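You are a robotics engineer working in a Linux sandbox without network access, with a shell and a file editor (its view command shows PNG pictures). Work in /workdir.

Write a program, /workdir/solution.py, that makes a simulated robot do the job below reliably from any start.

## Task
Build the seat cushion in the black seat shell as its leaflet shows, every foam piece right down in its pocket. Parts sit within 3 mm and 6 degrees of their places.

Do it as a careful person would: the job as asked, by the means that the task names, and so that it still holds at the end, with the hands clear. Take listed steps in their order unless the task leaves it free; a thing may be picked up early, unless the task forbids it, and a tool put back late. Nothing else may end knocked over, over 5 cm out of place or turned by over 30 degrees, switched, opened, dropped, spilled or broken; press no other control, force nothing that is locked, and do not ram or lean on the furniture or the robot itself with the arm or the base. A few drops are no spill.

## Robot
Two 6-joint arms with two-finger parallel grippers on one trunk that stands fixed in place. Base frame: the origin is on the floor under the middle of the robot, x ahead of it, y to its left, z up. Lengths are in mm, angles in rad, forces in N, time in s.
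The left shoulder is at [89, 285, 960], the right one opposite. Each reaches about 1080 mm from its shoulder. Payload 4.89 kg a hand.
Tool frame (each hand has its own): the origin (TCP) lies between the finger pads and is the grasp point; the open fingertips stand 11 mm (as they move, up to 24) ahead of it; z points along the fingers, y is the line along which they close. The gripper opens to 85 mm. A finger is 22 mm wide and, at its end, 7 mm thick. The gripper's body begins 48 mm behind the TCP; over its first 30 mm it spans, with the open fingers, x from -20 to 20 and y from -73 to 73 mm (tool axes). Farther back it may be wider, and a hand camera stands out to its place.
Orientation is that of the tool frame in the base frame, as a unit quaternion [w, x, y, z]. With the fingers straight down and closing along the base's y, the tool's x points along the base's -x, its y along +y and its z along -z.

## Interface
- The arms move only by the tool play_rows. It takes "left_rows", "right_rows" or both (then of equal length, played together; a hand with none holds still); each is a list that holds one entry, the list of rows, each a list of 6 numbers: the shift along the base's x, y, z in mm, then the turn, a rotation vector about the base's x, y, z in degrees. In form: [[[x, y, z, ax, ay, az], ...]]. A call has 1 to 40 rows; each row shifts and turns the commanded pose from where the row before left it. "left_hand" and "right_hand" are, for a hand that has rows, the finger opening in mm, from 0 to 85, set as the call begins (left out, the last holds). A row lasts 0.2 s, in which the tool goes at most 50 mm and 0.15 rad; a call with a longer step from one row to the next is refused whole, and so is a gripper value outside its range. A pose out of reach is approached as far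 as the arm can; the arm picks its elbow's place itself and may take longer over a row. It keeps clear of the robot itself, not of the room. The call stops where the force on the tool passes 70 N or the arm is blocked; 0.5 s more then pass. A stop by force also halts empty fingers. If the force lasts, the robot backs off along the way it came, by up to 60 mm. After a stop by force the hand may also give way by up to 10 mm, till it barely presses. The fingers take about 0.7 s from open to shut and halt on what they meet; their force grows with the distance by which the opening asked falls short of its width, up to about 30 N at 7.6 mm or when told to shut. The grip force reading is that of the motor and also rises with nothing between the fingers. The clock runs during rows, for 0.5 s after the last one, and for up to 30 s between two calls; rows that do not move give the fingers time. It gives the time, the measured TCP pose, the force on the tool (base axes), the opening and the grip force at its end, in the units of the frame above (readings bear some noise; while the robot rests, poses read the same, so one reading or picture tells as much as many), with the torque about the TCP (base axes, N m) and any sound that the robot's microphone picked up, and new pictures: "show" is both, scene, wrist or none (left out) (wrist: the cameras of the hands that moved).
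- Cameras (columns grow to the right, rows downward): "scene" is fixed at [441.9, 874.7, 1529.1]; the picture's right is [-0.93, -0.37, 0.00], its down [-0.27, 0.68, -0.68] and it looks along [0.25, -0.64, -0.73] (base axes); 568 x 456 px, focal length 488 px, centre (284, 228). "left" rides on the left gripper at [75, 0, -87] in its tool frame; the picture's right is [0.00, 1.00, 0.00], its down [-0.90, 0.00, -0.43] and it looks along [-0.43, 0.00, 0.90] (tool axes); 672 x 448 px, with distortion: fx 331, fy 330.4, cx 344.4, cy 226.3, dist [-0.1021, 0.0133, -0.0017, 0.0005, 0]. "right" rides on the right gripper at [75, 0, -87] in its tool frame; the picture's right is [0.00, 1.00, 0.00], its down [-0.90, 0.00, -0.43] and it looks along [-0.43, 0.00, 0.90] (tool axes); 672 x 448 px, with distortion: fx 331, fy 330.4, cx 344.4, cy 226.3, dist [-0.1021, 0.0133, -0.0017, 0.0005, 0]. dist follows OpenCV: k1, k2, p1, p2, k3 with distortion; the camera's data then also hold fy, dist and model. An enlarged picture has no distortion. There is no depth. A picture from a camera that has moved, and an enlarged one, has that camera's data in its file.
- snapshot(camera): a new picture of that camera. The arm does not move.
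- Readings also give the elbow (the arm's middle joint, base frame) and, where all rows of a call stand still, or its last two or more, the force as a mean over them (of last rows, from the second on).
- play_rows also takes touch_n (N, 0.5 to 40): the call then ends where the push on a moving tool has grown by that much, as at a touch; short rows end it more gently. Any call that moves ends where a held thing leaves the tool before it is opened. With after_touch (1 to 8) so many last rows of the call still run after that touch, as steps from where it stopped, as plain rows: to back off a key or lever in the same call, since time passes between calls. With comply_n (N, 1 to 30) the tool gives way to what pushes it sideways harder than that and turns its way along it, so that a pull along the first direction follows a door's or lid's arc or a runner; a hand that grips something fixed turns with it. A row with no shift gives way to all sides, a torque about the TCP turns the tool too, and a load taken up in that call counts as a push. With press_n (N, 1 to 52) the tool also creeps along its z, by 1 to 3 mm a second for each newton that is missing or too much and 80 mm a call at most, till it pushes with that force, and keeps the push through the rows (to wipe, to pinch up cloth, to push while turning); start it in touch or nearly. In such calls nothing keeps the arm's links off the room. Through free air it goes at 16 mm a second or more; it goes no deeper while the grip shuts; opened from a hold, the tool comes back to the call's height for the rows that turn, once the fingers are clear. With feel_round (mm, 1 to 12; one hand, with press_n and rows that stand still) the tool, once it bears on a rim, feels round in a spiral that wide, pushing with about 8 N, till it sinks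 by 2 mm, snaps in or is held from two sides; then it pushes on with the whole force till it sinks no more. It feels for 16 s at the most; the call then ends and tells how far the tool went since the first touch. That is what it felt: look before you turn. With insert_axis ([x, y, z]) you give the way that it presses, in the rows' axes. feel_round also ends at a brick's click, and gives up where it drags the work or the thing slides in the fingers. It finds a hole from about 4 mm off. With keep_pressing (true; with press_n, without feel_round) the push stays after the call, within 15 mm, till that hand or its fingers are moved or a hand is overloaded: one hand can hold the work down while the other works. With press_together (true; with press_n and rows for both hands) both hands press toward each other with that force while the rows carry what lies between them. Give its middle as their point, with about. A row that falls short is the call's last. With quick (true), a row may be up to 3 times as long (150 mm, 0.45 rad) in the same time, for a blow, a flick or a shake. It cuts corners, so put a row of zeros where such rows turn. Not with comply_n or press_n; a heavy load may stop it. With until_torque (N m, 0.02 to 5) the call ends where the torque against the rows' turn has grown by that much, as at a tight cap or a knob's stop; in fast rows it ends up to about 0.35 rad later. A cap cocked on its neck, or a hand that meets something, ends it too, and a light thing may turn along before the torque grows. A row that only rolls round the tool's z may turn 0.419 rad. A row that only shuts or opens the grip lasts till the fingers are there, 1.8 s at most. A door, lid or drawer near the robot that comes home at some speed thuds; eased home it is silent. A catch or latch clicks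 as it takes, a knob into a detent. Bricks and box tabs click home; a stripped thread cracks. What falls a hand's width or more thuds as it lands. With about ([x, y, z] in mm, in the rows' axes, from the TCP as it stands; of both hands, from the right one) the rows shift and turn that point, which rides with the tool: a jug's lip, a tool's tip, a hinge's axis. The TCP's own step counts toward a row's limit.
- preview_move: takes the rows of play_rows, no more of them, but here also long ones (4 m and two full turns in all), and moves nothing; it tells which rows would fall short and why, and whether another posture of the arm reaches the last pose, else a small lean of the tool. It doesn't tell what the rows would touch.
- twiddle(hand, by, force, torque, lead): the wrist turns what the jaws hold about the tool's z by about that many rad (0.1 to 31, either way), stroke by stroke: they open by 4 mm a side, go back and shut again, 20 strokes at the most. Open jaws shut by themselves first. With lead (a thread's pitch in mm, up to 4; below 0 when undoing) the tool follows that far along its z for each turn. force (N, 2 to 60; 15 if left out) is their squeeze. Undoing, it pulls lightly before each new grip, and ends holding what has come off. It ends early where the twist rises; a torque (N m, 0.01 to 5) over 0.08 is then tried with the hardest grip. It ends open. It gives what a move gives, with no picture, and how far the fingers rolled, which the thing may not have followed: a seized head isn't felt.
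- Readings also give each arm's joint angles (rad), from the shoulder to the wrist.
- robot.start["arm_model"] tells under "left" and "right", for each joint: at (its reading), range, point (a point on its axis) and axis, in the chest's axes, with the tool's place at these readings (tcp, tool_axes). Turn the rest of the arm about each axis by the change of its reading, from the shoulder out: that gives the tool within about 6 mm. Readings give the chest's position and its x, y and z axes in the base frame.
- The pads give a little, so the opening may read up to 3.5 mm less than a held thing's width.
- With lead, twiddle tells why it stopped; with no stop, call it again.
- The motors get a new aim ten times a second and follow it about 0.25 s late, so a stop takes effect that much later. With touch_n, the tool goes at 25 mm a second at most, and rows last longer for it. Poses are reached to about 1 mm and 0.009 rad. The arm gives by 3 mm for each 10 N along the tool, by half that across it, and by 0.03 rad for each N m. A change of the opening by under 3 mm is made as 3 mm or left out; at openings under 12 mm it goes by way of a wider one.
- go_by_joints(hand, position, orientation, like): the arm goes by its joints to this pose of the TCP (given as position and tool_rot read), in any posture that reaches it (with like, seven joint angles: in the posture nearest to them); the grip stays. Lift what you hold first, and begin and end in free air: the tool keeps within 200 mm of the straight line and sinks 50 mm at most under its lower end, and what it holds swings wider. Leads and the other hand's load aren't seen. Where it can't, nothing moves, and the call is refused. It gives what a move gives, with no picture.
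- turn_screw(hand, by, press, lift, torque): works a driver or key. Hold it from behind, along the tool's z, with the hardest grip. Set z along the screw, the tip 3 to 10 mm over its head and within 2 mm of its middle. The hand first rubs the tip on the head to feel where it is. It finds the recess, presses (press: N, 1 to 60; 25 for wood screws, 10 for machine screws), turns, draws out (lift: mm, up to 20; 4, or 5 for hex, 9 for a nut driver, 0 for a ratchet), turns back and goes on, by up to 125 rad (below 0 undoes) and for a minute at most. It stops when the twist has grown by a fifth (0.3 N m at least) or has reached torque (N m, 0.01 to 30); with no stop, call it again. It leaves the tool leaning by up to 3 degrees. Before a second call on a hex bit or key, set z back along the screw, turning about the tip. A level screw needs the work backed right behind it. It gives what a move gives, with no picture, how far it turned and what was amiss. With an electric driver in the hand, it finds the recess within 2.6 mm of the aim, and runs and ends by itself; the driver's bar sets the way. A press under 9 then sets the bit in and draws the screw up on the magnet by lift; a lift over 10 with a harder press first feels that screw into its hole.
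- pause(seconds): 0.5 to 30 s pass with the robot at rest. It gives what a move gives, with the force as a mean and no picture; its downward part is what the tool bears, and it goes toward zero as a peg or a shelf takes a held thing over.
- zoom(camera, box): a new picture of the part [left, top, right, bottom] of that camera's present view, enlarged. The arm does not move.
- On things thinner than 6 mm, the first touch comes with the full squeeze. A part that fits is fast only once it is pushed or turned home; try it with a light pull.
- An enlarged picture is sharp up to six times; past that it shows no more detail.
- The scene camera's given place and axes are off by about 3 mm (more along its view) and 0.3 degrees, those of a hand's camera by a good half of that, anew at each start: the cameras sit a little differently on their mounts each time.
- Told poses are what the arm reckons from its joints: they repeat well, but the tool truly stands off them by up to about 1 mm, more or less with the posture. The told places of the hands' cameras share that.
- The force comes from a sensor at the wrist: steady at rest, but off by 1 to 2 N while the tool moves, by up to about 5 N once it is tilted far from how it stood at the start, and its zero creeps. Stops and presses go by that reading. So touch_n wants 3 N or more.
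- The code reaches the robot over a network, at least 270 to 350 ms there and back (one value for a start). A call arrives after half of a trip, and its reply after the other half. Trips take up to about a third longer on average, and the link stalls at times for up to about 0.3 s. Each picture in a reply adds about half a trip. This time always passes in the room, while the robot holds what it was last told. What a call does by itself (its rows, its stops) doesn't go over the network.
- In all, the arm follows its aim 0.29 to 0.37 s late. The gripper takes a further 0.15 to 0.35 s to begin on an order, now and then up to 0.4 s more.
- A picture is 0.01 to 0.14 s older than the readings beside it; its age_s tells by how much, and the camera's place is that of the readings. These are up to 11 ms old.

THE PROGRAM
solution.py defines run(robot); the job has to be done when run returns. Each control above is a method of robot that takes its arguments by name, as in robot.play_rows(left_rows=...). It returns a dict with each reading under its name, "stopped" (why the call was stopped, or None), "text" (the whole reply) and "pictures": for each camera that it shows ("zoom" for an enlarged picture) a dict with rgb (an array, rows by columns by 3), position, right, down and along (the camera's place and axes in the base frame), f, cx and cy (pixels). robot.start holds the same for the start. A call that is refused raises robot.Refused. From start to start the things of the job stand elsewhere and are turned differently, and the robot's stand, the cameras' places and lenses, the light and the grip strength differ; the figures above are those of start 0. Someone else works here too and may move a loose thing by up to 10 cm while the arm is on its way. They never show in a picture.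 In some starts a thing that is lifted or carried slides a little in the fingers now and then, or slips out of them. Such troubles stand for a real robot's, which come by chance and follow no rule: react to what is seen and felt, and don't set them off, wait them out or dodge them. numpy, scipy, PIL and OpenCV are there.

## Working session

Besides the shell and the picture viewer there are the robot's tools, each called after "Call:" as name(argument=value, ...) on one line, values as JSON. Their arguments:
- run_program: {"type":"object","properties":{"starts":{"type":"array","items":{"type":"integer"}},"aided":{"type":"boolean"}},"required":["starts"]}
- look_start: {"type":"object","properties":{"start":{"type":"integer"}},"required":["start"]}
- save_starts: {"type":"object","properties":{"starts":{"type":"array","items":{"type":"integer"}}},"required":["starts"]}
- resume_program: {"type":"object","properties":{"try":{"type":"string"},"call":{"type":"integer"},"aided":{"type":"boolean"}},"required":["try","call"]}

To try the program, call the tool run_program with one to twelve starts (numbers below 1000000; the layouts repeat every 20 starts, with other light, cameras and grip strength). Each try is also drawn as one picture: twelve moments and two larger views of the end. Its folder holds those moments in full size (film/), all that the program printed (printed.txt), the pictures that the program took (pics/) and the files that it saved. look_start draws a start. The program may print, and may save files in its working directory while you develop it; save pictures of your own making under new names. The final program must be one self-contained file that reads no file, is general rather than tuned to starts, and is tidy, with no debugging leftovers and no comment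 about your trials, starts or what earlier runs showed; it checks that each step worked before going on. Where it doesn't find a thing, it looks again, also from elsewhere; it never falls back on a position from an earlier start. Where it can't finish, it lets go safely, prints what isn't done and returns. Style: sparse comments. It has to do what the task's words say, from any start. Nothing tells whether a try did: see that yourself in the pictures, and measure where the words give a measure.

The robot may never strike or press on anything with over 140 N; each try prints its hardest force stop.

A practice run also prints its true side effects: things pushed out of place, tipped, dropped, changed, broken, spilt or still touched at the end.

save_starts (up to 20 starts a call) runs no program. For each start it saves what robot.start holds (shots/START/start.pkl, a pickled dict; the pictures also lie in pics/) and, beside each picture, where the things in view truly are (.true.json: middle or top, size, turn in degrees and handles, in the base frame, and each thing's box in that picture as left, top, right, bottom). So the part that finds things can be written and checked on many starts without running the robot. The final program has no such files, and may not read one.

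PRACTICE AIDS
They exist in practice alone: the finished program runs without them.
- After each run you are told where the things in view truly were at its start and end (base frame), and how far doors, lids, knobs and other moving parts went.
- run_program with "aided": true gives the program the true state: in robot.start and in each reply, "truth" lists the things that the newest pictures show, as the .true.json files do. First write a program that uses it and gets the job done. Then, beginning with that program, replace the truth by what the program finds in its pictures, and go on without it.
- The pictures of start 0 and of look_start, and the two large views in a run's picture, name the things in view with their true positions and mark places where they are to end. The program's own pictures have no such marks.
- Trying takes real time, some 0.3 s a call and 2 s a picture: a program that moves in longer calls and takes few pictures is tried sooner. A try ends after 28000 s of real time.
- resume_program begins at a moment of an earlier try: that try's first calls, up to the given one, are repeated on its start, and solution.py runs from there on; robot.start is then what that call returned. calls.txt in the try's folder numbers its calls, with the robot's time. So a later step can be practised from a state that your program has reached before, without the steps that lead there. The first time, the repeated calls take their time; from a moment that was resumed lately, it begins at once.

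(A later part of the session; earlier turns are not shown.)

Call:
run_program(starts=[160,162,163,165,166,167,169,171,174,175,177,178], aided=true)

```text
start 160: the program ran to its end; ended at 1321 s after 436 calls; force stops 0; side effects: none; picture: runs/011_start160/film.png
truly, at the start (base frame, mm): black seat shell middle [720.0, 219.0, 748.0], turned -90.0 degrees; green foam cell middle [579.0, 442.0, 768.0], turned 43.0 degrees; blue foam cell middle [698.0, 553.0, 765.0], turned 170.0 degrees; green foam cell middle [904.0, 1.0, 768.0], turned -21.0 degrees; green foam cell middle [904.0, 358.0, 768.0], turned -102.0 degrees; green foam cell middle [716.0, -84.0, 768.0], turned 178.0 degrees; yellow foam cell middle [693.0, 443.0, 762.0], turned 85.0 degrees; blue foam cell middle [903.0, 246.0, 765.0], turned 42.0 degrees; green foam cell middle [931.0, 87.0, 768.0], turned -134.0 degrees; blue foam cell middle [591.0, 550.0, 765.0], turned -41.0 degrees; yellow foam cell middle [892.0, -100.0, 762.0], turned 150.0 degrees; yellow foam cell middle [875.0, 574.0, 762.0], turned 1.0 degrees; blue foam cell middle [848.0, 490.0, 765.0], turned -135.0 degrees; grey hip guide middle [646.0, -144.0, 781.0], turned -164.0 degrees; grey hip guide middle [807.0, -11.0, 781.0], turned -176.0 degrees; orange knee pommel middle [701.0, 6.0, 782.0], turned 41.0 degrees
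truly, at the end (base frame, mm): black seat shell middle [720.0, 218.0, 748.0], turned -90.0 degrees; green foam cell middle [683.0, 305.0, 774.0], turned 0.0 degrees; blue foam cell middle [799.0, 306.0, 771.0], turned -180.0 degrees; green foam cell middle [682.0, 189.0, 774.0], turned 0.0 degrees; green foam cell middle [740.0, 131.0, 774.0], turned -90.0 degrees; green foam cell middle [741.0, 306.0, 774.0], turned -180.0 degrees; yellow foam cell middle [798.0, 247.0, 768.0], turned 90.0 degrees; blue foam cell middle [799.0, 131.0, 771.0], turned 90.0 degrees; green foam cell middle [683.0, 131.0, 774.0], turned -180.0 degrees; blue foam cell middle [683.0, 248.0, 771.0], turned -90.0 degrees; yellow foam cell middle [741.0, 248.0, 768.0], turned -180.0 degrees; yellow foam cell middle [799.0, 190.0, 768.0], turned -90.0 degrees; blue foam cell middle [741.0, 189.0, 771.0], turned -90.0 degrees; grey hip guide middle [769.0, 350.0, 787.0], turned -90.0 degrees; grey hip guide middle [770.0, 87.0, 787.0], turned -90.0 degrees; orange knee pommel middle [632.0, 218.0, 788.0], turned 90.0 degrees

start 162: the program ran to its end; ended at 1045 s after 344 calls; force stops 0; side effects: cushion cell on the floor; picture: runs/011_start162/film.png
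truly, at the start (base frame, mm): black seat shell middle [579.0, 160.0, 748.0], turned -90.0 degrees; green foam cell middle [509.0, 356.0, 768.0], turned -80.0 degrees; blue foam cell middle [502.0, 547.0, 765.0], turned 104.0 degrees; green foam cell middle [703.0, -81.0, 768.0], turned 95.0 degrees; green foam cell middle [550.0, 444.0, 768.0], turned 54.0 degrees; green foam cell middle [419.0, 148.0, 768.0], turned -82.0 degrees; yellow foam cell middle [597.0, 361.0, 762.0], turned 7.0 degrees; blue foam cell middle [748.0, 127.0, 765.0], turned -113.0 degrees; green foam cell middle [601.0, -87.0, 768.0], turned -81.0 degrees; blue foam cell middle [448.0, 445.0, 765.0], turned -151.0 degrees; yellow foam cell middle [462.0, -39.0, 762.0], turned -174.0 degrees; yellow foam cell middle [714.0, 511.0, 762.0], turned 27.0 degrees; blue foam cell middle [730.0, 410.0, 765.0], turned -13.0 degrees; grey hip guide middle [516.0, -178.0, 781.0], turned -33.0 degrees; grey hip guide middle [839.0, -112.0, 781.0], turned -167.0 degrees; orange knee pommel middle [706.0, -158.0, 782.0], turned -150.0 degrees
truly, at the end (base frame, mm): black seat shell middle [575.0, 130.0, 748.0], turned -90.0 degrees; green foam cell middle [596.0, 42.0, 774.0], turned -90.0 degrees; blue foam cell middle [597.0, 101.0, 771.0], turned 90.0 degrees; green foam cell middle [538.0, 217.0, 774.0], turned 180.0 degrees; green foam cell middle [538.0, 101.0, 774.0], turned 0.0 degrees; yellow foam cell middle [654.0, 159.0, 768.0], turned 0.0 degrees; blue foam cell middle [654.0, 42.0, 771.0], turned -90.0 degrees; green foam cell middle [597.0, 216.0, 774.0], turned -90.0 degrees; blue foam cell middle [655.0, 216.0, 771.0], turned 180.0 degrees; yellow foam cell middle [597.0,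 159.0, 768.0], turned 0.0 degrees; yellow foam cell middle [655.0, 101.0, 768.0], turned 0.0 degrees; blue foam cell middle [538.0, 159.0, 771.0], turned 0.0 degrees; grey hip guide middle [516.0, -178.0, 781.0], turned -33.0 degrees; grey hip guide middle [839.0, -112.0, 781.0], turned -167.0 degrees; orange knee pommel middle [706.0, -158.0, 782.0], turned -150.0 degrees; red brake shoe carton middle [585.0, -310.0, 749.0], turned -92.0 degrees
Not done: no green cell was found. Not in their pockets: green cell, hip guide, hip guide, knee pommel.

start 163: the program ran to its end; ended at 1121 s after 359 calls; force stops 0; side effects: cushion cell on the floor; picture: runs/011_start163/film.png
truly, at the start (base frame, mm): black seat shell middle [729.0, 160.0, 748.0], turned -90.0 degrees; green foam cell middle [598.0, 444.0, 768.0], turned 14.0 degrees; blue foam cell middle [917.0, 285.0, 765.0], turned -33.0 degrees; green foam cell middle [933.0, 136.0, 768.0], turned -160.0 degrees; green foam cell middle [886.0, 393.0, 768.0], turned -8.0 degrees; green foam cell middle [584.0, -33.0, 768.0], turned -178.0 degrees; yellow foam cell middle [777.0, 410.0, 762.0], turned 129.0 degrees; blue foam cell middle [685.0, 400.0, 765.0], turned 143.0 degrees; green foam cell middle [1004.0, -111.0, 768.0], turned 2.0 degrees; blue foam cell middle [934.0, 508.0, 765.0], turned -118.0 degrees; yellow foam cell middle [681.0, -60.0, 762.0], turned 81.0 degrees; yellow foam cell middle [679.0, 503.0, 762.0], turned -106.0 degrees; blue foam cell middle [850.0, 545.0, 765.0], turned 79.0 degrees; grey hip guide middle [636.0, -206.0, 781.0], turned -75.0 degrees; grey hip guide middle [821.0, -59.0, 781.0], turned 58.0 degrees; orange knee pommel middle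 [804.0, -207.0, 782.0], turned 111.0 degrees
truly, at the end (base frame, mm): black seat shell middle [729.0, 160.0, 748.0], turned -90.0 degrees; blue foam cell middle [750.0, 131.0, 771.0], turned -90.0 degrees; green foam cell middle [692.0, 248.0, 774.0], turned 180.0 degrees; green foam cell middle [750.0, 73.0, 774.0], turned 0.0 degrees; green foam cell middle [750.0, 247.0, 774.0], turned 90.0 degrees; yellow foam cell middle [808.0, 190.0, 768.0], turned 90.0 degrees; blue foam cell middle [808.0, 248.0, 771.0], turned -180.0 degrees; green foam cell middle [692.0, 132.0, 774.0], turned 0.0 degrees; blue foam cell middle [692.0, 189.0, 771.0], turned -90.0 degrees; yellow foam cell middle [808.0, 132.0, 768.0], turned 90.0 degrees; yellow foam cell middle [750.0, 189.0, 768.0], turned -90.0 degrees; blue foam cell middle [808.0, 73.0, 771.0], turned 90.0 degrees; grey hip guide middle [636.0, -206.0, 781.0], turned -75.0 degrees; grey hip guide middle [821.0, -59.0, 781.0], turned 58.0 degrees; orange knee pommel middle [804.0, -207.0, 782.0], turned 111.0 degrees; red brake shoe carton middle [735.0, -310.0, 749.0], turned -92.0 degrees
Not done: no green cell was found. Not in their pockets: green cell, hip guide, hip guide, knee pommel.

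start 165: the program ran to its end; ended at 1074 s after 355 calls; force stops 0; side effects: none; picture: runs/011_start165/film.png
truly, at the start (base frame, mm): black seat shell middle [471.0, 111.0, 748.0], turned -89.0 degrees; green foam cell middle [340.0, 334.0, 768.0], turned 32.0 degrees; blue foam cell middle [540.0, 381.0, 765.0], turned -61.0 degrees; green foam cell middle [567.0, -111.0, 768.0], turned -18.0 degrees; green foam cell middle [673.0, 490.0, 768.0], turned 47.0 degrees; green foam cell middle [361.0, -148.0, 768.0], turned -105.0 degrees; yellow foam cell middle [651.0, 140.0, 762.0], turned -145.0 degrees; blue foam cell middle [432.0, 372.0, 765.0], turned -126.0 degrees; green foam cell middle [803.0, -179.0, 768.0], turned -1.0 degrees; blue foam cell middle [346.0, 487.0, 765.0], turned -153.0 degrees; yellow foam cell middle [530.0, -266.0, 762.0], turned 81.0 degrees; yellow foam cell middle [533.0, 511.0, 762.0], turned 141.0 degrees; blue foam cell middle [629.0, 376.0, 765.0], turned 17.0 degrees; grey hip guide middle [595.0, -183.0, 781.0], turned -80.0 degrees; orange knee pommel middle [361.0, -269.0, 782.0], turned 142.0 degrees; small brown parcel middle [785.0, 460.0, 765.0], turned -83.0 degrees
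truly, at the end (base frame, mm): black seat shell middle [471.0, 111.0, 748.0], turned -89.0 degrees; green foam cell middle [493.0, 24.0, 774.0], turned 1.0 degrees; blue foam cell middle [551.0, 25.0, 771.0], turned -89.0 degrees; green foam cell middle [432.0, 198.0, 774.0], turned -89.0 degrees; green foam cell middle [434.0, 81.0, 774.0], turned 91.0 degrees; green foam cell middle [490.0, 199.0, 774.0], turned -89.0 degrees; yellow foam cell middle [549.0, 142.0, 768.0], turned -179.0 degrees; blue foam cell middle [548.0, 200.0, 771.0], turned -89.0 degrees; green foam cell middle [435.0, 24.0, 774.0], turned 1.0 degrees; blue foam cell middle [433.0, 140.0, 771.0], turned -179.0 degrees; yellow foam cell middle [551.0, 84.0, 768.0], turned 91.0 degrees; yellow foam cell middle [491.0, 140.0, 768.0], turned -179.0 degrees; blue foam cell middle [492.0, 82.0, 771.0], turned 1.0 degrees; grey hip guide middle [318.0, 17.0, 781.0], turned -176.0 degrees; grey hip guide middle [637.0, 80.0, 752.0], turned -177.0 degrees; orange knee pommel middle [361.0, -269.0, 782.0], turned 142.0 degrees
truly, parts that move: white spares box right front ear turns from 90 (shut) to 0 (open) degrees: -0 at the start, -0 to -0 on the way, -0 at the end
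Not done: a hip guide couldn't be put in its pocket. Not in their pockets: hip guide, hip guide, knee pommel.

start 166: the program ran to its end; ended at 1186 s after 393 calls; force stops 0; side effects: none; picture: runs/011_start166/film.png
truly, at the start (base frame, mm): black seat shell middle [511.0, 113.0, 748.0], turned -91.0 degrees; green foam cell middle [402.0, 490.0, 768.0], turned 137.0 degrees; blue foam cell middle [549.0, 316.0, 765.0], turned -98.0 degrees; green foam cell middle [525.0, -96.0, 768.0], turned -112.0 degrees; green foam cell middle [622.0, 357.0, 768.0], turned -92.0 degrees; green foam cell middle [321.0, -59.0, 768.0], turned -96.0 degrees; yellow foam cell middle [483.0, 473.0, 762.0], turned 93.0 degrees; blue foam cell middle [356.0, 360.0, 765.0], turned 71.0 degrees; green foam cell middle [383.0, -170.0, 768.0], turned -168.0 degrees; blue foam cell middle [351.0, 247.0, 765.0], turned 92.0 degrees; yellow foam cell middle [628.0, -153.0, 762.0], turned -71.0 degrees; yellow foam cell middle [327.0, 70.0, 762.0], turned -163.0 degrees; blue foam cell middle [589.0, 495.0, 765.0], turned -55.0 degrees; grey hip guide middle [627.0, -269.0, 781.0], turned -131.0 degrees; grey hip guide middle [476.0, -207.0, 781.0], turned 170.0 degrees; orange knee pommel middle [738.0, -232.0, 782.0], turned -73.0 degrees
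truly, at the end (base frame, mm): black seat shell middle [511.0, 113.0, 748.0], turned -91.0 degrees; green foam cell middle [472.0, 26.0, 774.0], turned 179.0 degrees; blue foam cell middle [588.0, 24.0, 771.0], turned -91.0 degrees; green foam cell middle [534.0, 199.0, 774.0], turned -91.0 degrees; green foam cell middle [472.0, 84.0, 774.0], turned -91.0 degrees; green foam cell middle [530.0, 25.0, 774.0], turned -91.0 degrees; yellow foam cell middle [532.0, 141.0, 768.0], turned 89.0 degrees; blue foam cell middle [531.0, 83.0, 771.0], turned 89.0 degrees; green foam cell middle [475.0, 201.0, 774.0], turned 179.0 degrees; blue foam cell middle [591.0, 198.0, 771.0], turned 89.0 degrees; yellow foam cell middle [589.0, 82.0, 768.0], turned -92.0 degrees; yellow foam cell middle [590.0, 140.0, 768.0], turned 179.0 degrees; blue foam cell middle [474.0, 143.0, 771.0], turned -91.0 degrees; grey hip guide middle [558.0, -20.0, 787.0], turned 89.0 degrees; grey hip guide middle [564.0, 243.0, 787.0], turned 89.0 degrees; orange knee pommel middle [423.0, 115.0, 788.0], turned -91.0 degrees

start 167: the program ran to its end; ended at 1565 s after 491 calls; force stops 0; side effects: none; picture: runs/011_start167/film.png
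truly, at the start (base frame, mm): black seat shell middle [711.0, 183.0, 748.0], turned -173.0 degrees; green foam cell middle [602.0, 419.0, 768.0], turned -140.0 degrees; blue foam cell middle [749.0, 545.0, 765.0], turned -86.0 degrees; green foam cell middle [616.0, -18.0, 768.0], turned -103.0 degrees; green foam cell middle [845.0, 369.0, 768.0], turned -170.0 degrees; green foam cell middle [523.0, -16.0, 768.0], turned 131.0 degrees; yellow foam cell middle [719.0, 465.0, 762.0], turned 141.0 degrees; blue foam cell middle [527.0, 557.0, 765.0], turned 38.0 degrees; green foam cell middle [712.0, -36.0, 768.0], turned -61.0 degrees; blue foam cell middle [627.0, 522.0, 765.0], turned 18.0 degrees; yellow foam cell middle [749.0, -164.0, 762.0], turned -25.0 degrees; yellow foam cell middle [884.0, 553.0, 762.0], turned 125.0 degrees; blue foam cell middle [884.0, 469.0, 765.0], turned -106.0 degrees; grey hip guide middle [563.0, -90.0, 781.0], turned -90.0 degrees; grey hip guide middle [571.0, -160.0, 781.0], turned 74.0 degrees; orange knee pommel middle [838.0, -59.0, 782.0], turned -112.0 degrees
truly, at the end (base frame, mm): black seat shell middle [711.0, 183.0, 748.0], turned -173.0 degrees; green foam cell middle [677.0, 216.0, 774.0], turned 97.0 degrees; blue foam cell middle [684.0, 159.0, 771.0], turned -83.0 degrees; green foam cell middle [620.0, 210.0, 774.0], turned -173.0 degrees; green foam cell middle [627.0, 152.0, 774.0], turned -173.0 degrees; green foam cell middle [793.0, 231.0, 774.0], turned 97.0 degrees; yellow foam cell middle [750.0, 108.0, 768.0], turned -173.0 degrees; blue foam cell middle [807.0, 115.0, 771.0], turned 7.0 degrees; green foam cell middle [799.0, 173.0, 774.0], turned -83.0 degrees; blue foam cell middle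 [735.0, 224.0, 771.0], turned 7.0 degrees; yellow foam cell middle [742.0, 166.0, 768.0], turned 7.0 degrees; yellow foam cell middle [691.0, 102.0, 768.0], turned 97.0 degrees; blue foam cell middle [634.0, 94.0, 771.0], turned -173.0 degrees; grey hip guide middle [847.0, 150.0, 787.0], turned 7.0 degrees; grey hip guide middle [587.0, 118.0, 787.0], turned 7.0 degrees; orange knee pommel middle [700.0, 270.0, 788.0], turned 7.0 degrees

start 169: the program ran to its end; ended at 1009 s after 327 calls; force stops 0; side effects: none; picture: runs/011_start169/film.png
truly, at the start (base frame, mm): black seat shell middle [626.0, 177.0, 748.0], turned -89.0 degrees; green foam cell middle [491.0, 387.0, 768.0], turned 180.0 degrees; blue foam cell middle [677.0, 507.0, 765.0], turned 35.0 degrees; green foam cell middle [825.0, -82.0, 768.0], turned 36.0 degrees; green foam cell middle [508.0, 538.0, 768.0], turned -157.0 degrees; green foam cell middle [489.0, -32.0, 768.0], turned 155.0 degrees; yellow foam cell middle [466.0, 307.0, 762.0], turned 4.0 degrees; blue foam cell middle [803.0, 276.0, 765.0], turned -139.0 degrees; green foam cell middle [824.0, 138.0, 768.0], turned -69.0 degrees; blue foam cell middle [567.0, 396.0, 765.0], turned 70.0 degrees; yellow foam cell middle [606.0, -100.0, 762.0], turned -99.0 degrees; yellow foam cell middle [718.0, 416.0, 762.0], turned 119.0 degrees; blue foam cell middle [815.0, 474.0, 765.0], turned -121.0 degrees; grey hip guide middle [838.0, -219.0, 781.0], turned -54.0 degrees; grey hip guide middle [692.0, -173.0, 781.0], turned 92.0 degrees; orange knee pommel middle [720.0, -82.0, 782.0], turned 94.0 degrees
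truly, at the end (base frame, mm): black seat shell middle [579.0, 147.0, 748.0], turned -88.0 degrees; green foam cell middle [603.0, 60.0, 774.0], turned -178.0 degrees; blue foam cell middle [655.0, 236.0, 771.0], turned 2.0 degrees; green foam cell middle [546.0, 59.0, 774.0], turned -88.0 degrees; green foam cell middle [543.0, 117.0, 774.0], turned -178.0 degrees; green foam cell middle [540.0, 233.0, 774.0], turned -178.0 degrees; yellow foam cell middle [658.0, 179.0, 768.0], turned 2.0 degrees; blue foam cell middle [602.0, 119.0, 771.0], turned -88.0 degrees; green foam cell middle [597.0, 235.0, 774.0], turned -88.0 degrees; blue foam cell middle [661.0, 63.0, 771.0], turned 2.0 degrees; yellow foam cell middle [599.0, 177.0, 768.0], turned -88.0 degrees; yellow foam cell middle [659.0, 120.0, 768.0], turned 92.0 degrees; blue foam cell middle [541.0, 175.0, 771.0], turned -88.0 degrees; grey hip guide middle [838.0, -219.0, 781.0], turned -54.0 degrees; grey hip guide middle [724.0, -184.0, 794.0], turned -89.0 degrees; orange knee pommel middle [720.0, -82.0, 782.0], turned 94.0 degrees
Not done: there is no room to set a part down. Not in their pockets: hip guide, hip guide, knee pommel.

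start 171: the program ran to its end; ended at 1988 s after 563 calls; force stops 0; side effects: none; picture: runs/011_start171/film.png
truly, at the start (base frame, mm): black seat shell middle [517.0, 205.0, 748.0], turned -90.0 degrees; green foam cell middle [388.0, 451.0, 768.0], turned -115.0 degrees; blue foam cell middle [485.0, 443.0, 765.0], turned -104.0 degrees; green foam cell middle [398.0, -127.0, 768.0], turned -130.0 degrees; green foam cell middle [643.0, 555.0, 768.0], turned 125.0 degrees; green foam cell middle [403.0, -22.0, 768.0], turned 28.0 degrees; yellow foam cell middle [585.0, 443.0, 762.0], turned 131.0 degrees; blue foam cell middle [680.0, 369.0, 765.0], turned -178.0 degrees; green foam cell middle [677.0, -107.0, 768.0], turned -65.0 degrees; blue foam cell middle [477.0, 581.0, 765.0], turned -35.0 degrees; yellow foam cell middle [774.0, -108.0, 762.0], turned -94.0 degrees; yellow foam cell middle [684.0, 440.0, 762.0], turned -95.0 degrees; blue foam cell middle [387.0, 537.0, 765.0], turned 56.0 degrees; grey hip guide middle [511.0, -53.0, 781.0], turned 58.0 degrees; grey hip guide middle [652.0, -1.0, 781.0], turned -61.0 degrees; orange knee pommel middle [706.0, 297.0, 782.0], turned -159.0 degrees
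truly, at the end (base frame, mm): black seat shell middle [517.0, 205.0, 748.0], turned -90.0 degrees; green foam cell middle [479.0, 175.0, 774.0], turned -90.0 degrees; blue foam cell middle [596.0, 292.0, 771.0], turned -90.0 degrees; green foam cell middle [480.0, 292.0, 774.0], turned -90.0 degrees; green foam cell middle [480.0, 117.0, 774.0], turned 90.0 degrees; green foam cell middle [538.0, 292.0, 774.0], turned -1.0 degrees; yellow foam cell middle [596.0, 175.0, 768.0], turned 90.0 degrees; blue foam cell middle [480.0, 239.0, 780.0], turned -90.0 degrees; green foam cell middle [537.0, 117.0, 774.0], turned -90.0 degrees; blue foam cell middle [595.0, 117.0, 771.0], turned 0.0 degrees; yellow foam cell middle [538.0, 233.0, 768.0], turned -90.0 degrees; yellow foam cell middle [596.0, 233.0, 768.0], turned -90.0 degrees; blue foam cell middle [538.0, 175.0, 771.0], turned 179.0 degrees; grey hip guide middle [568.0, 336.0, 787.0], turned 90.0 degrees; grey hip guide middle [578.0, 74.0, 795.0], turned -100.0 degrees; orange knee pommel middle [706.0, 297.0, 782.0], turned -159.0 degrees
Not done: a hip guide couldn't be put in its pocket. Not in their pockets: hip guide, knee pommel.

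start 174: the program ran to its end; ended at 807 s after 290 calls; force stops 0; side effects: none; picture: runs/011_start174/film.png
truly, at the start (base frame, mm): black seat shell middle [629.0, 210.0, 748.0], turned -90.0 degrees; green foam cell middle [560.0, 471.0, 768.0], turned 94.0 degrees; blue foam cell middle [802.0, 344.0, 765.0], turned -20.0 degrees; green foam cell middle [505.0, 16.0, 768.0], turned 91.0 degrees; green foam cell middle [844.0, 591.0, 768.0], turned 87.0 degrees; green foam cell middle [490.0, -162.0, 768.0], turned -171.0 degrees; yellow foam cell middle [698.0, 416.0, 762.0], turned -36.0 degrees; blue foam cell middle [633.0, 599.0, 765.0], turned -75.0 degrees; green foam cell middle [732.0, -138.0, 768.0], turned 68.0 degrees; blue foam cell middle [500.0, 589.0, 765.0], turned -162.0 degrees; yellow foam cell middle [703.0, 0.0, 762.0], turned 54.0 degrees; yellow foam cell middle [796.0, 483.0, 762.0], turned 109.0 degrees; blue foam cell middle [714.0, 561.0, 765.0], turned -163.0 degrees; grey hip guide middle [824.0, 3.0, 781.0], turned -27.0 degrees; grey hip guide middle [615.0, -83.0, 781.0], turned -70.0 degrees; orange knee pommel middle [814.0, -126.0, 782.0], turned 40.0 degrees
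truly, at the end (base frame, mm): black seat shell middle [629.0, 210.0, 748.0], turned -90.0 degrees; green foam cell middle [650.0, 123.0, 774.0], turned 90.0 degrees; blue foam cell middle [708.0, 297.0, 771.0], turned 0.0 degrees; green foam cell middle [650.0, 297.0, 774.0], turned 0.0 degrees; green foam cell middle [592.0, 180.0, 774.0], turned 90.0 degrees; green foam cell middle [592.0, 297.0, 774.0], turned -180.0 degrees; yellow foam cell middle [708.0, 181.0, 768.0], turned 0.0 degrees; blue foam cell middle [650.0, 180.0, 771.0], turned -90.0 degrees; green foam cell middle [592.0, 122.0, 774.0], turned 90.0 degrees; blue foam cell middle [592.0, 239.0, 771.0], turned 180.0 degrees; yellow foam cell middle [650.0, 239.0, 768.0], turned 0.0 degrees; yellow foam cell middle [708.0, 239.0, 768.0], turned 90.0 degrees; blue foam cell middle [708.0, 123.0, 771.0], turned 180.0 degrees; grey hip guide middle [679.0, 79.0, 787.0], turned -90.0 degrees; grey hip guide middle [679.0, 341.0, 787.0], turned -90.0 degrees; orange knee pommel middle [541.0, 210.0, 788.0], turned 90.0 degrees

start 175: the program ran to its end; ended at 2023 s after 595 calls; force stops 0; side effects: none; picture: runs/011_start175/film.png
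truly, at the start (base frame, mm): black seat shell middle [629.0, 160.0, 748.0], turned -90.0 degrees; green foam cell middle [608.0, 422.0, 768.0], turned 110.0 degrees; blue foam cell middle [567.0, 543.0, 765.0], turned 115.0 degrees; green foam cell middle [463.0, -199.0, 768.0], turned 10.0 degrees; green foam cell middle [508.0, 378.0, 768.0], turned -22.0 degrees; green foam cell middle [591.0, -102.0, 768.0], turned -96.0 degrees; yellow foam cell middle [710.0, 524.0, 762.0], turned 150.0 degrees; blue foam cell middle [815.0, 288.0, 765.0], turned 172.0 degrees; green foam cell middle [685.0, -62.0, 768.0], turned -169.0 degrees; blue foam cell middle [488.0, 531.0, 765.0], turned -96.0 degrees; yellow foam cell middle [811.0, 2.0, 762.0], turned 17.0 degrees; yellow foam cell middle [472.0, 174.0, 762.0], turned -173.0 degrees; blue foam cell middle [730.0, 417.0, 765.0], turned -65.0 degrees; grey hip guide middle [804.0, -146.0, 781.0], turned -26.0 degrees; grey hip guide middle [623.0, -209.0, 781.0], turned 90.0 degrees; orange knee pommel middle [810.0, 109.0, 782.0], turned -90.0 degrees
truly, at the end (base frame, mm): black seat shell middle [629.0, 160.0, 748.0], turned -90.0 degrees; green foam cell middle [592.0, 73.0, 774.0], turned -180.0 degrees; blue foam cell middle [592.0, 189.0, 771.0], turned 90.0 degrees; green foam cell middle [592.0, 248.0, 774.0], turned 0.0 degrees; green foam cell middle [592.0, 132.0, 774.0], turned 90.0 degrees; green foam cell middle [651.0, 73.0, 774.0], turned -90.0 degrees; yellow foam cell middle [650.0, 189.0, 768.0], turned -180.0 degrees; blue foam cell middle [708.0, 247.0, 771.0], turned 180.0 degrees; green foam cell middle [650.0, 247.0, 774.0], turned -180.0 degrees; blue foam cell middle [708.0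, 73.0, 771.0], turned -90.0 degrees; yellow foam cell middle [708.0, 131.0, 768.0], turned 0.0 degrees; yellow foam cell middle [708.0, 190.0, 768.0], turned -180.0 degrees; blue foam cell middle [650.0, 131.0, 771.0], turned -90.0 degrees; grey hip guide middle [804.0, -146.0, 781.0], turned -26.0 degrees; grey hip guide middle [679.0, 284.0, 792.0], turned 86.0 degrees; orange knee pommel middle [810.0, 109.0, 782.0], turned -90.0 degrees
Not done: a hip guide couldn't be put in its pocket. Not in their pockets: hip guide, hip guide, knee pommel.

start 177: the program ran to its end; ended at 1113 s after 368 calls; force stops 0; side effects: none; picture: runs/011_start177/film.png
truly, at the start (base frame, mm): black seat shell middle [629.0, 260.0, 748.0], turned -90.0 degrees; green foam cell middle [465.0, 405.0, 768.0], turned -170.0 degrees; blue foam cell middle [653.0, 519.0, 765.0], turned 91.0 degrees; green foam cell middle [695.0, 48.0, 768.0], turned -71.0 degrees; green foam cell middle [530.0, 625.0, 768.0], turned 18.0 degrees; green foam cell middle [813.0, 287.0, 768.0], turned -160.0 degrees; yellow foam cell middle [786.0, 461.0, 762.0], turned -158.0 degrees; blue foam cell middle [689.0, 635.0, 765.0], turned -24.0 degrees; green foam cell middle [685.0, -42.0, 768.0], turned 94.0 degrees; blue foam cell middle [550.0, 527.0, 765.0], turned -162.0 degrees; yellow foam cell middle [606.0, 59.0, 762.0], turned -115.0 degrees; yellow foam cell middle [823.0, 376.0, 762.0], turned -15.0 degrees; blue foam cell middle [815.0, 589.0, 765.0], turned 22.0 degrees; grey hip guide middle [601.0, -83.0, 781.0], turned -32.0 degrees; grey hip guide middle [805.0, -129.0, 781.0], turned 96.0 degrees; orange knee pommel middle [494.0, -30.0, 782.0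], turned -49.0 degrees
truly, at the end (base frame, mm): black seat shell middle [629.0, 260.0, 748.0], turned -90.0 degrees; green foam cell middle [593.0, 231.0, 774.0], turned 180.0 degrees; blue foam cell middle [708.0, 347.0, 771.0], turned 90.0 degrees; green foam cell middle [650.0, 347.0, 774.0], turned -180.0 degrees; green foam cell middle [593.0, 172.0, 774.0], turned 0.0 degrees; green foam cell middle [650.0, 173.0, 774.0], turned -180.0 degrees; yellow foam cell middle [709.0, 230.0, 768.0], turned 90.0 degrees; blue foam cell middle [650.0, 231.0, 771.0], turned 0.0 degrees; green foam cell middle [592.0, 347.0, 774.0], turned 90.0 degrees; blue foam cell middle [709.0, 173.0, 771.0], turned 180.0 degrees; yellow foam cell middle [650.0, 289.0, 768.0], turned -90.0 degrees; yellow foam cell middle [709.0, 289.0, 768.0], turned -90.0 degrees; blue foam cell middle [592.0, 289.0, 771.0], turned 0.0 degrees; grey hip guide middle [679.0, 392.0, 787.0], turned -90.0 degrees; grey hip guide middle [679.0, 129.0, 787.0], turned 90.0 degrees; orange knee pommel middle [542.0, 260.0, 788.0], turned 91.0 degrees

start 178: the program ran to its end; ended at 1209 s after 392 calls; force stops 0; side effects: cushion guide on the floor; picture: runs/011_start178/film.png
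truly, at the start (base frame, mm): black seat shell middle [579.0, 260.0, 748.0], turned -90.0 degrees; green foam cell middle [770.0, 586.0, 768.0], turned 167.0 degrees; blue foam cell middle [652.0, 654.0, 765.0], turned -176.0 degrees; green foam cell middle [751.0, 150.0, 768.0], turned -132.0 degrees; green foam cell middle [648.0, 572.0, 768.0], turned 117.0 degrees; green foam cell middle [625.0, -103.0, 768.0], turned -104.0 degrees; yellow foam cell middle [748.0, 348.0, 762.0], turned 16.0 degrees; blue foam cell middle [452.0, 488.0, 765.0], turned 25.0 degrees; green foam cell middle [751.0, 240.0, 768.0], turned -28.0 degrees; blue foam cell middle [526.0, 627.0, 765.0], turned 128.0 degrees; yellow foam cell middle [498.0, -77.0, 762.0], turned -93.0 degrees; yellow foam cell middle [685.0, 462.0, 762.0], turned -69.0 degrees; blue foam cell middle [543.0, 489.0, 765.0], turned -99.0 degrees; grey hip guide middle [509.0, 27.0, 781.0], turned 98.0 degrees; grey hip guide middle [628.0, 28.0, 781.0], turned 138.0 degrees; orange knee pommel middle [729.0, -82.0, 782.0], turned 142.0 degrees
truly, at the end (base frame, mm): black seat shell middle [579.0, 260.0, 748.0], turned -90.0 degrees; green foam cell middle [542.0, 173.0, 774.0], turned -180.0 degrees; blue foam cell middle [600.0, 231.0, 771.0], turned -180.0 degrees; green foam cell middle [600.0, 347.0, 774.0], turned -90.0 degrees; green foam cell middle [542.0, 231.0, 774.0], turned 90.0 degrees; green foam cell middle [542.0, 347.0, 774.0], turned -90.0 degrees; yellow foam cell middle [659.0, 289.0, 768.0], turned 0.0 degrees; blue foam cell middle [658.0, 173.0, 771.0], turned 0.0 degrees; green foam cell middle [600.0, 173.0, 774.0], turned 0.0 degrees; blue foam cell middle [542.0, 289.0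, 771.0], turned -90.0 degrees; yellow foam cell middle [600.0, 289.0, 768.0], turned -90.0 degrees; yellow foam cell middle [658.0, 231.0, 768.0], turned -90.0 degrees; blue foam cell middle [658.0, 347.0, 771.0], turned -90.0 degrees; grey hip guide middle [402.0, 742.0, 12.0], turned 129.0 degrees; grey hip guide middle [629.0, 391.0, 787.0], turned 90.0 degrees; orange knee pommel middle [729.0, -82.0, 782.0], turned 142.0 degrees
Not done: no hip guide was found. Not in their pockets: hip guide, knee pommel.
```

```bash
cd /workdir && wc -l src/*.py && cat build.sh && cat harness.py h2.py
```

```text
   80 src/a_base.py
  109 src/b_model.py
  289 src/c_view.py
  215 src/d_find.py
  163 src/e_arm.py
  143 src/f_bench.py
  229 src/g_plan.py
  505 src/h_job.py
 1733 total
#!/bin/bash
cd /workdir
if [ "$1" = final ]; then cat src/*.py | grep -v '#dev$' > solution.py; else cat src/*.py devhead.py $1 > solution.py; fi
python -m py_compile solution.py && wc -l solution.py
import zlib as _zlib
_insert, _init = Builder.insert, Builder.__init__
def _new_init(self, robot):
    _init(self, robot)
    self._rng = np.random.default_rng(_zlib.crc32(robot.start['pictures']['scene']['rgb'].tobytes())); self._done = set()
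def _faulty(self, place):
    rng, kind, hand = self._rng, self.load.kind, self.hand
    first = id(place) not in self._done; self._done.add(id(place))
    if not first or rng.random() > (P_CELL if kind.turns == 4 else P_TALL):
        return _insert(self, place)
    end = best_end(self.bench, hand.name, kind, self.load.grip, self.bench.shell @ place)[1]
    aim = aim_of(end @ inverse(self.load.grip))
    if rng.random() < P_ASKEW:
        a = rng.integers(4) * np.pi / 2; aim[:2] += 7 * np.array([np.cos(a), np.sin(a)])
        log('!FAULT askew', kind.colour)
        self.travel(aim, look=False); self.move(raised(aim, 25), step=15); self.move(raised(aim, -3), step=3, touch=5); self.let_go(RELEASE)
        return True
    k = rng.uniform(0.25, 1.0); mid = hand.aim + k * (aim - hand.aim); way = (aim - hand.aim) * [1, 1, 0, 0, 0]
    tilt = rng.choice([0, 1, 1]) * rng.uniform(20, 60) * rng.choice([-1, 0.66])
    mid[4] = tilt if reaches(hand.name, raised(mid, 120) + [0, 0, 0, 0, tilt]) and clearance(wrist_joints(hand.name, raised(mid, 120) + [0, 0, 0, 0, tilt]), self.bench.stand(), 80) > 70 else abs(tilt) * .66
    log('!FAULT drop', kind.colour, round(k, 2), round(mid[4]))
    self.travel(mid, look=False)
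    hand.go(hand.aim + way / np.linalg.norm(way) * rng.uniform(0, 70), width=70, step=18, still=3)
    hand.go(width=0, still=4)
    raise Dropped
Builder.insert, Builder.__init__ = _faulty, _new_init
def _build(self):
    self.find_work(); self.survey(NEAR_RING, lambda: not self.bench.missing())
    seq = list(itertools.chain(*STEPS))
    for _ in range(2):
        for k in SUBSET: self.fill(*seq[k])
        if self.check(): return
Builder.build = _build
P_CELL, P_TALL, P_ASKEW, SUBSET = 0.3, 0.6, 0.2, range(15)
```

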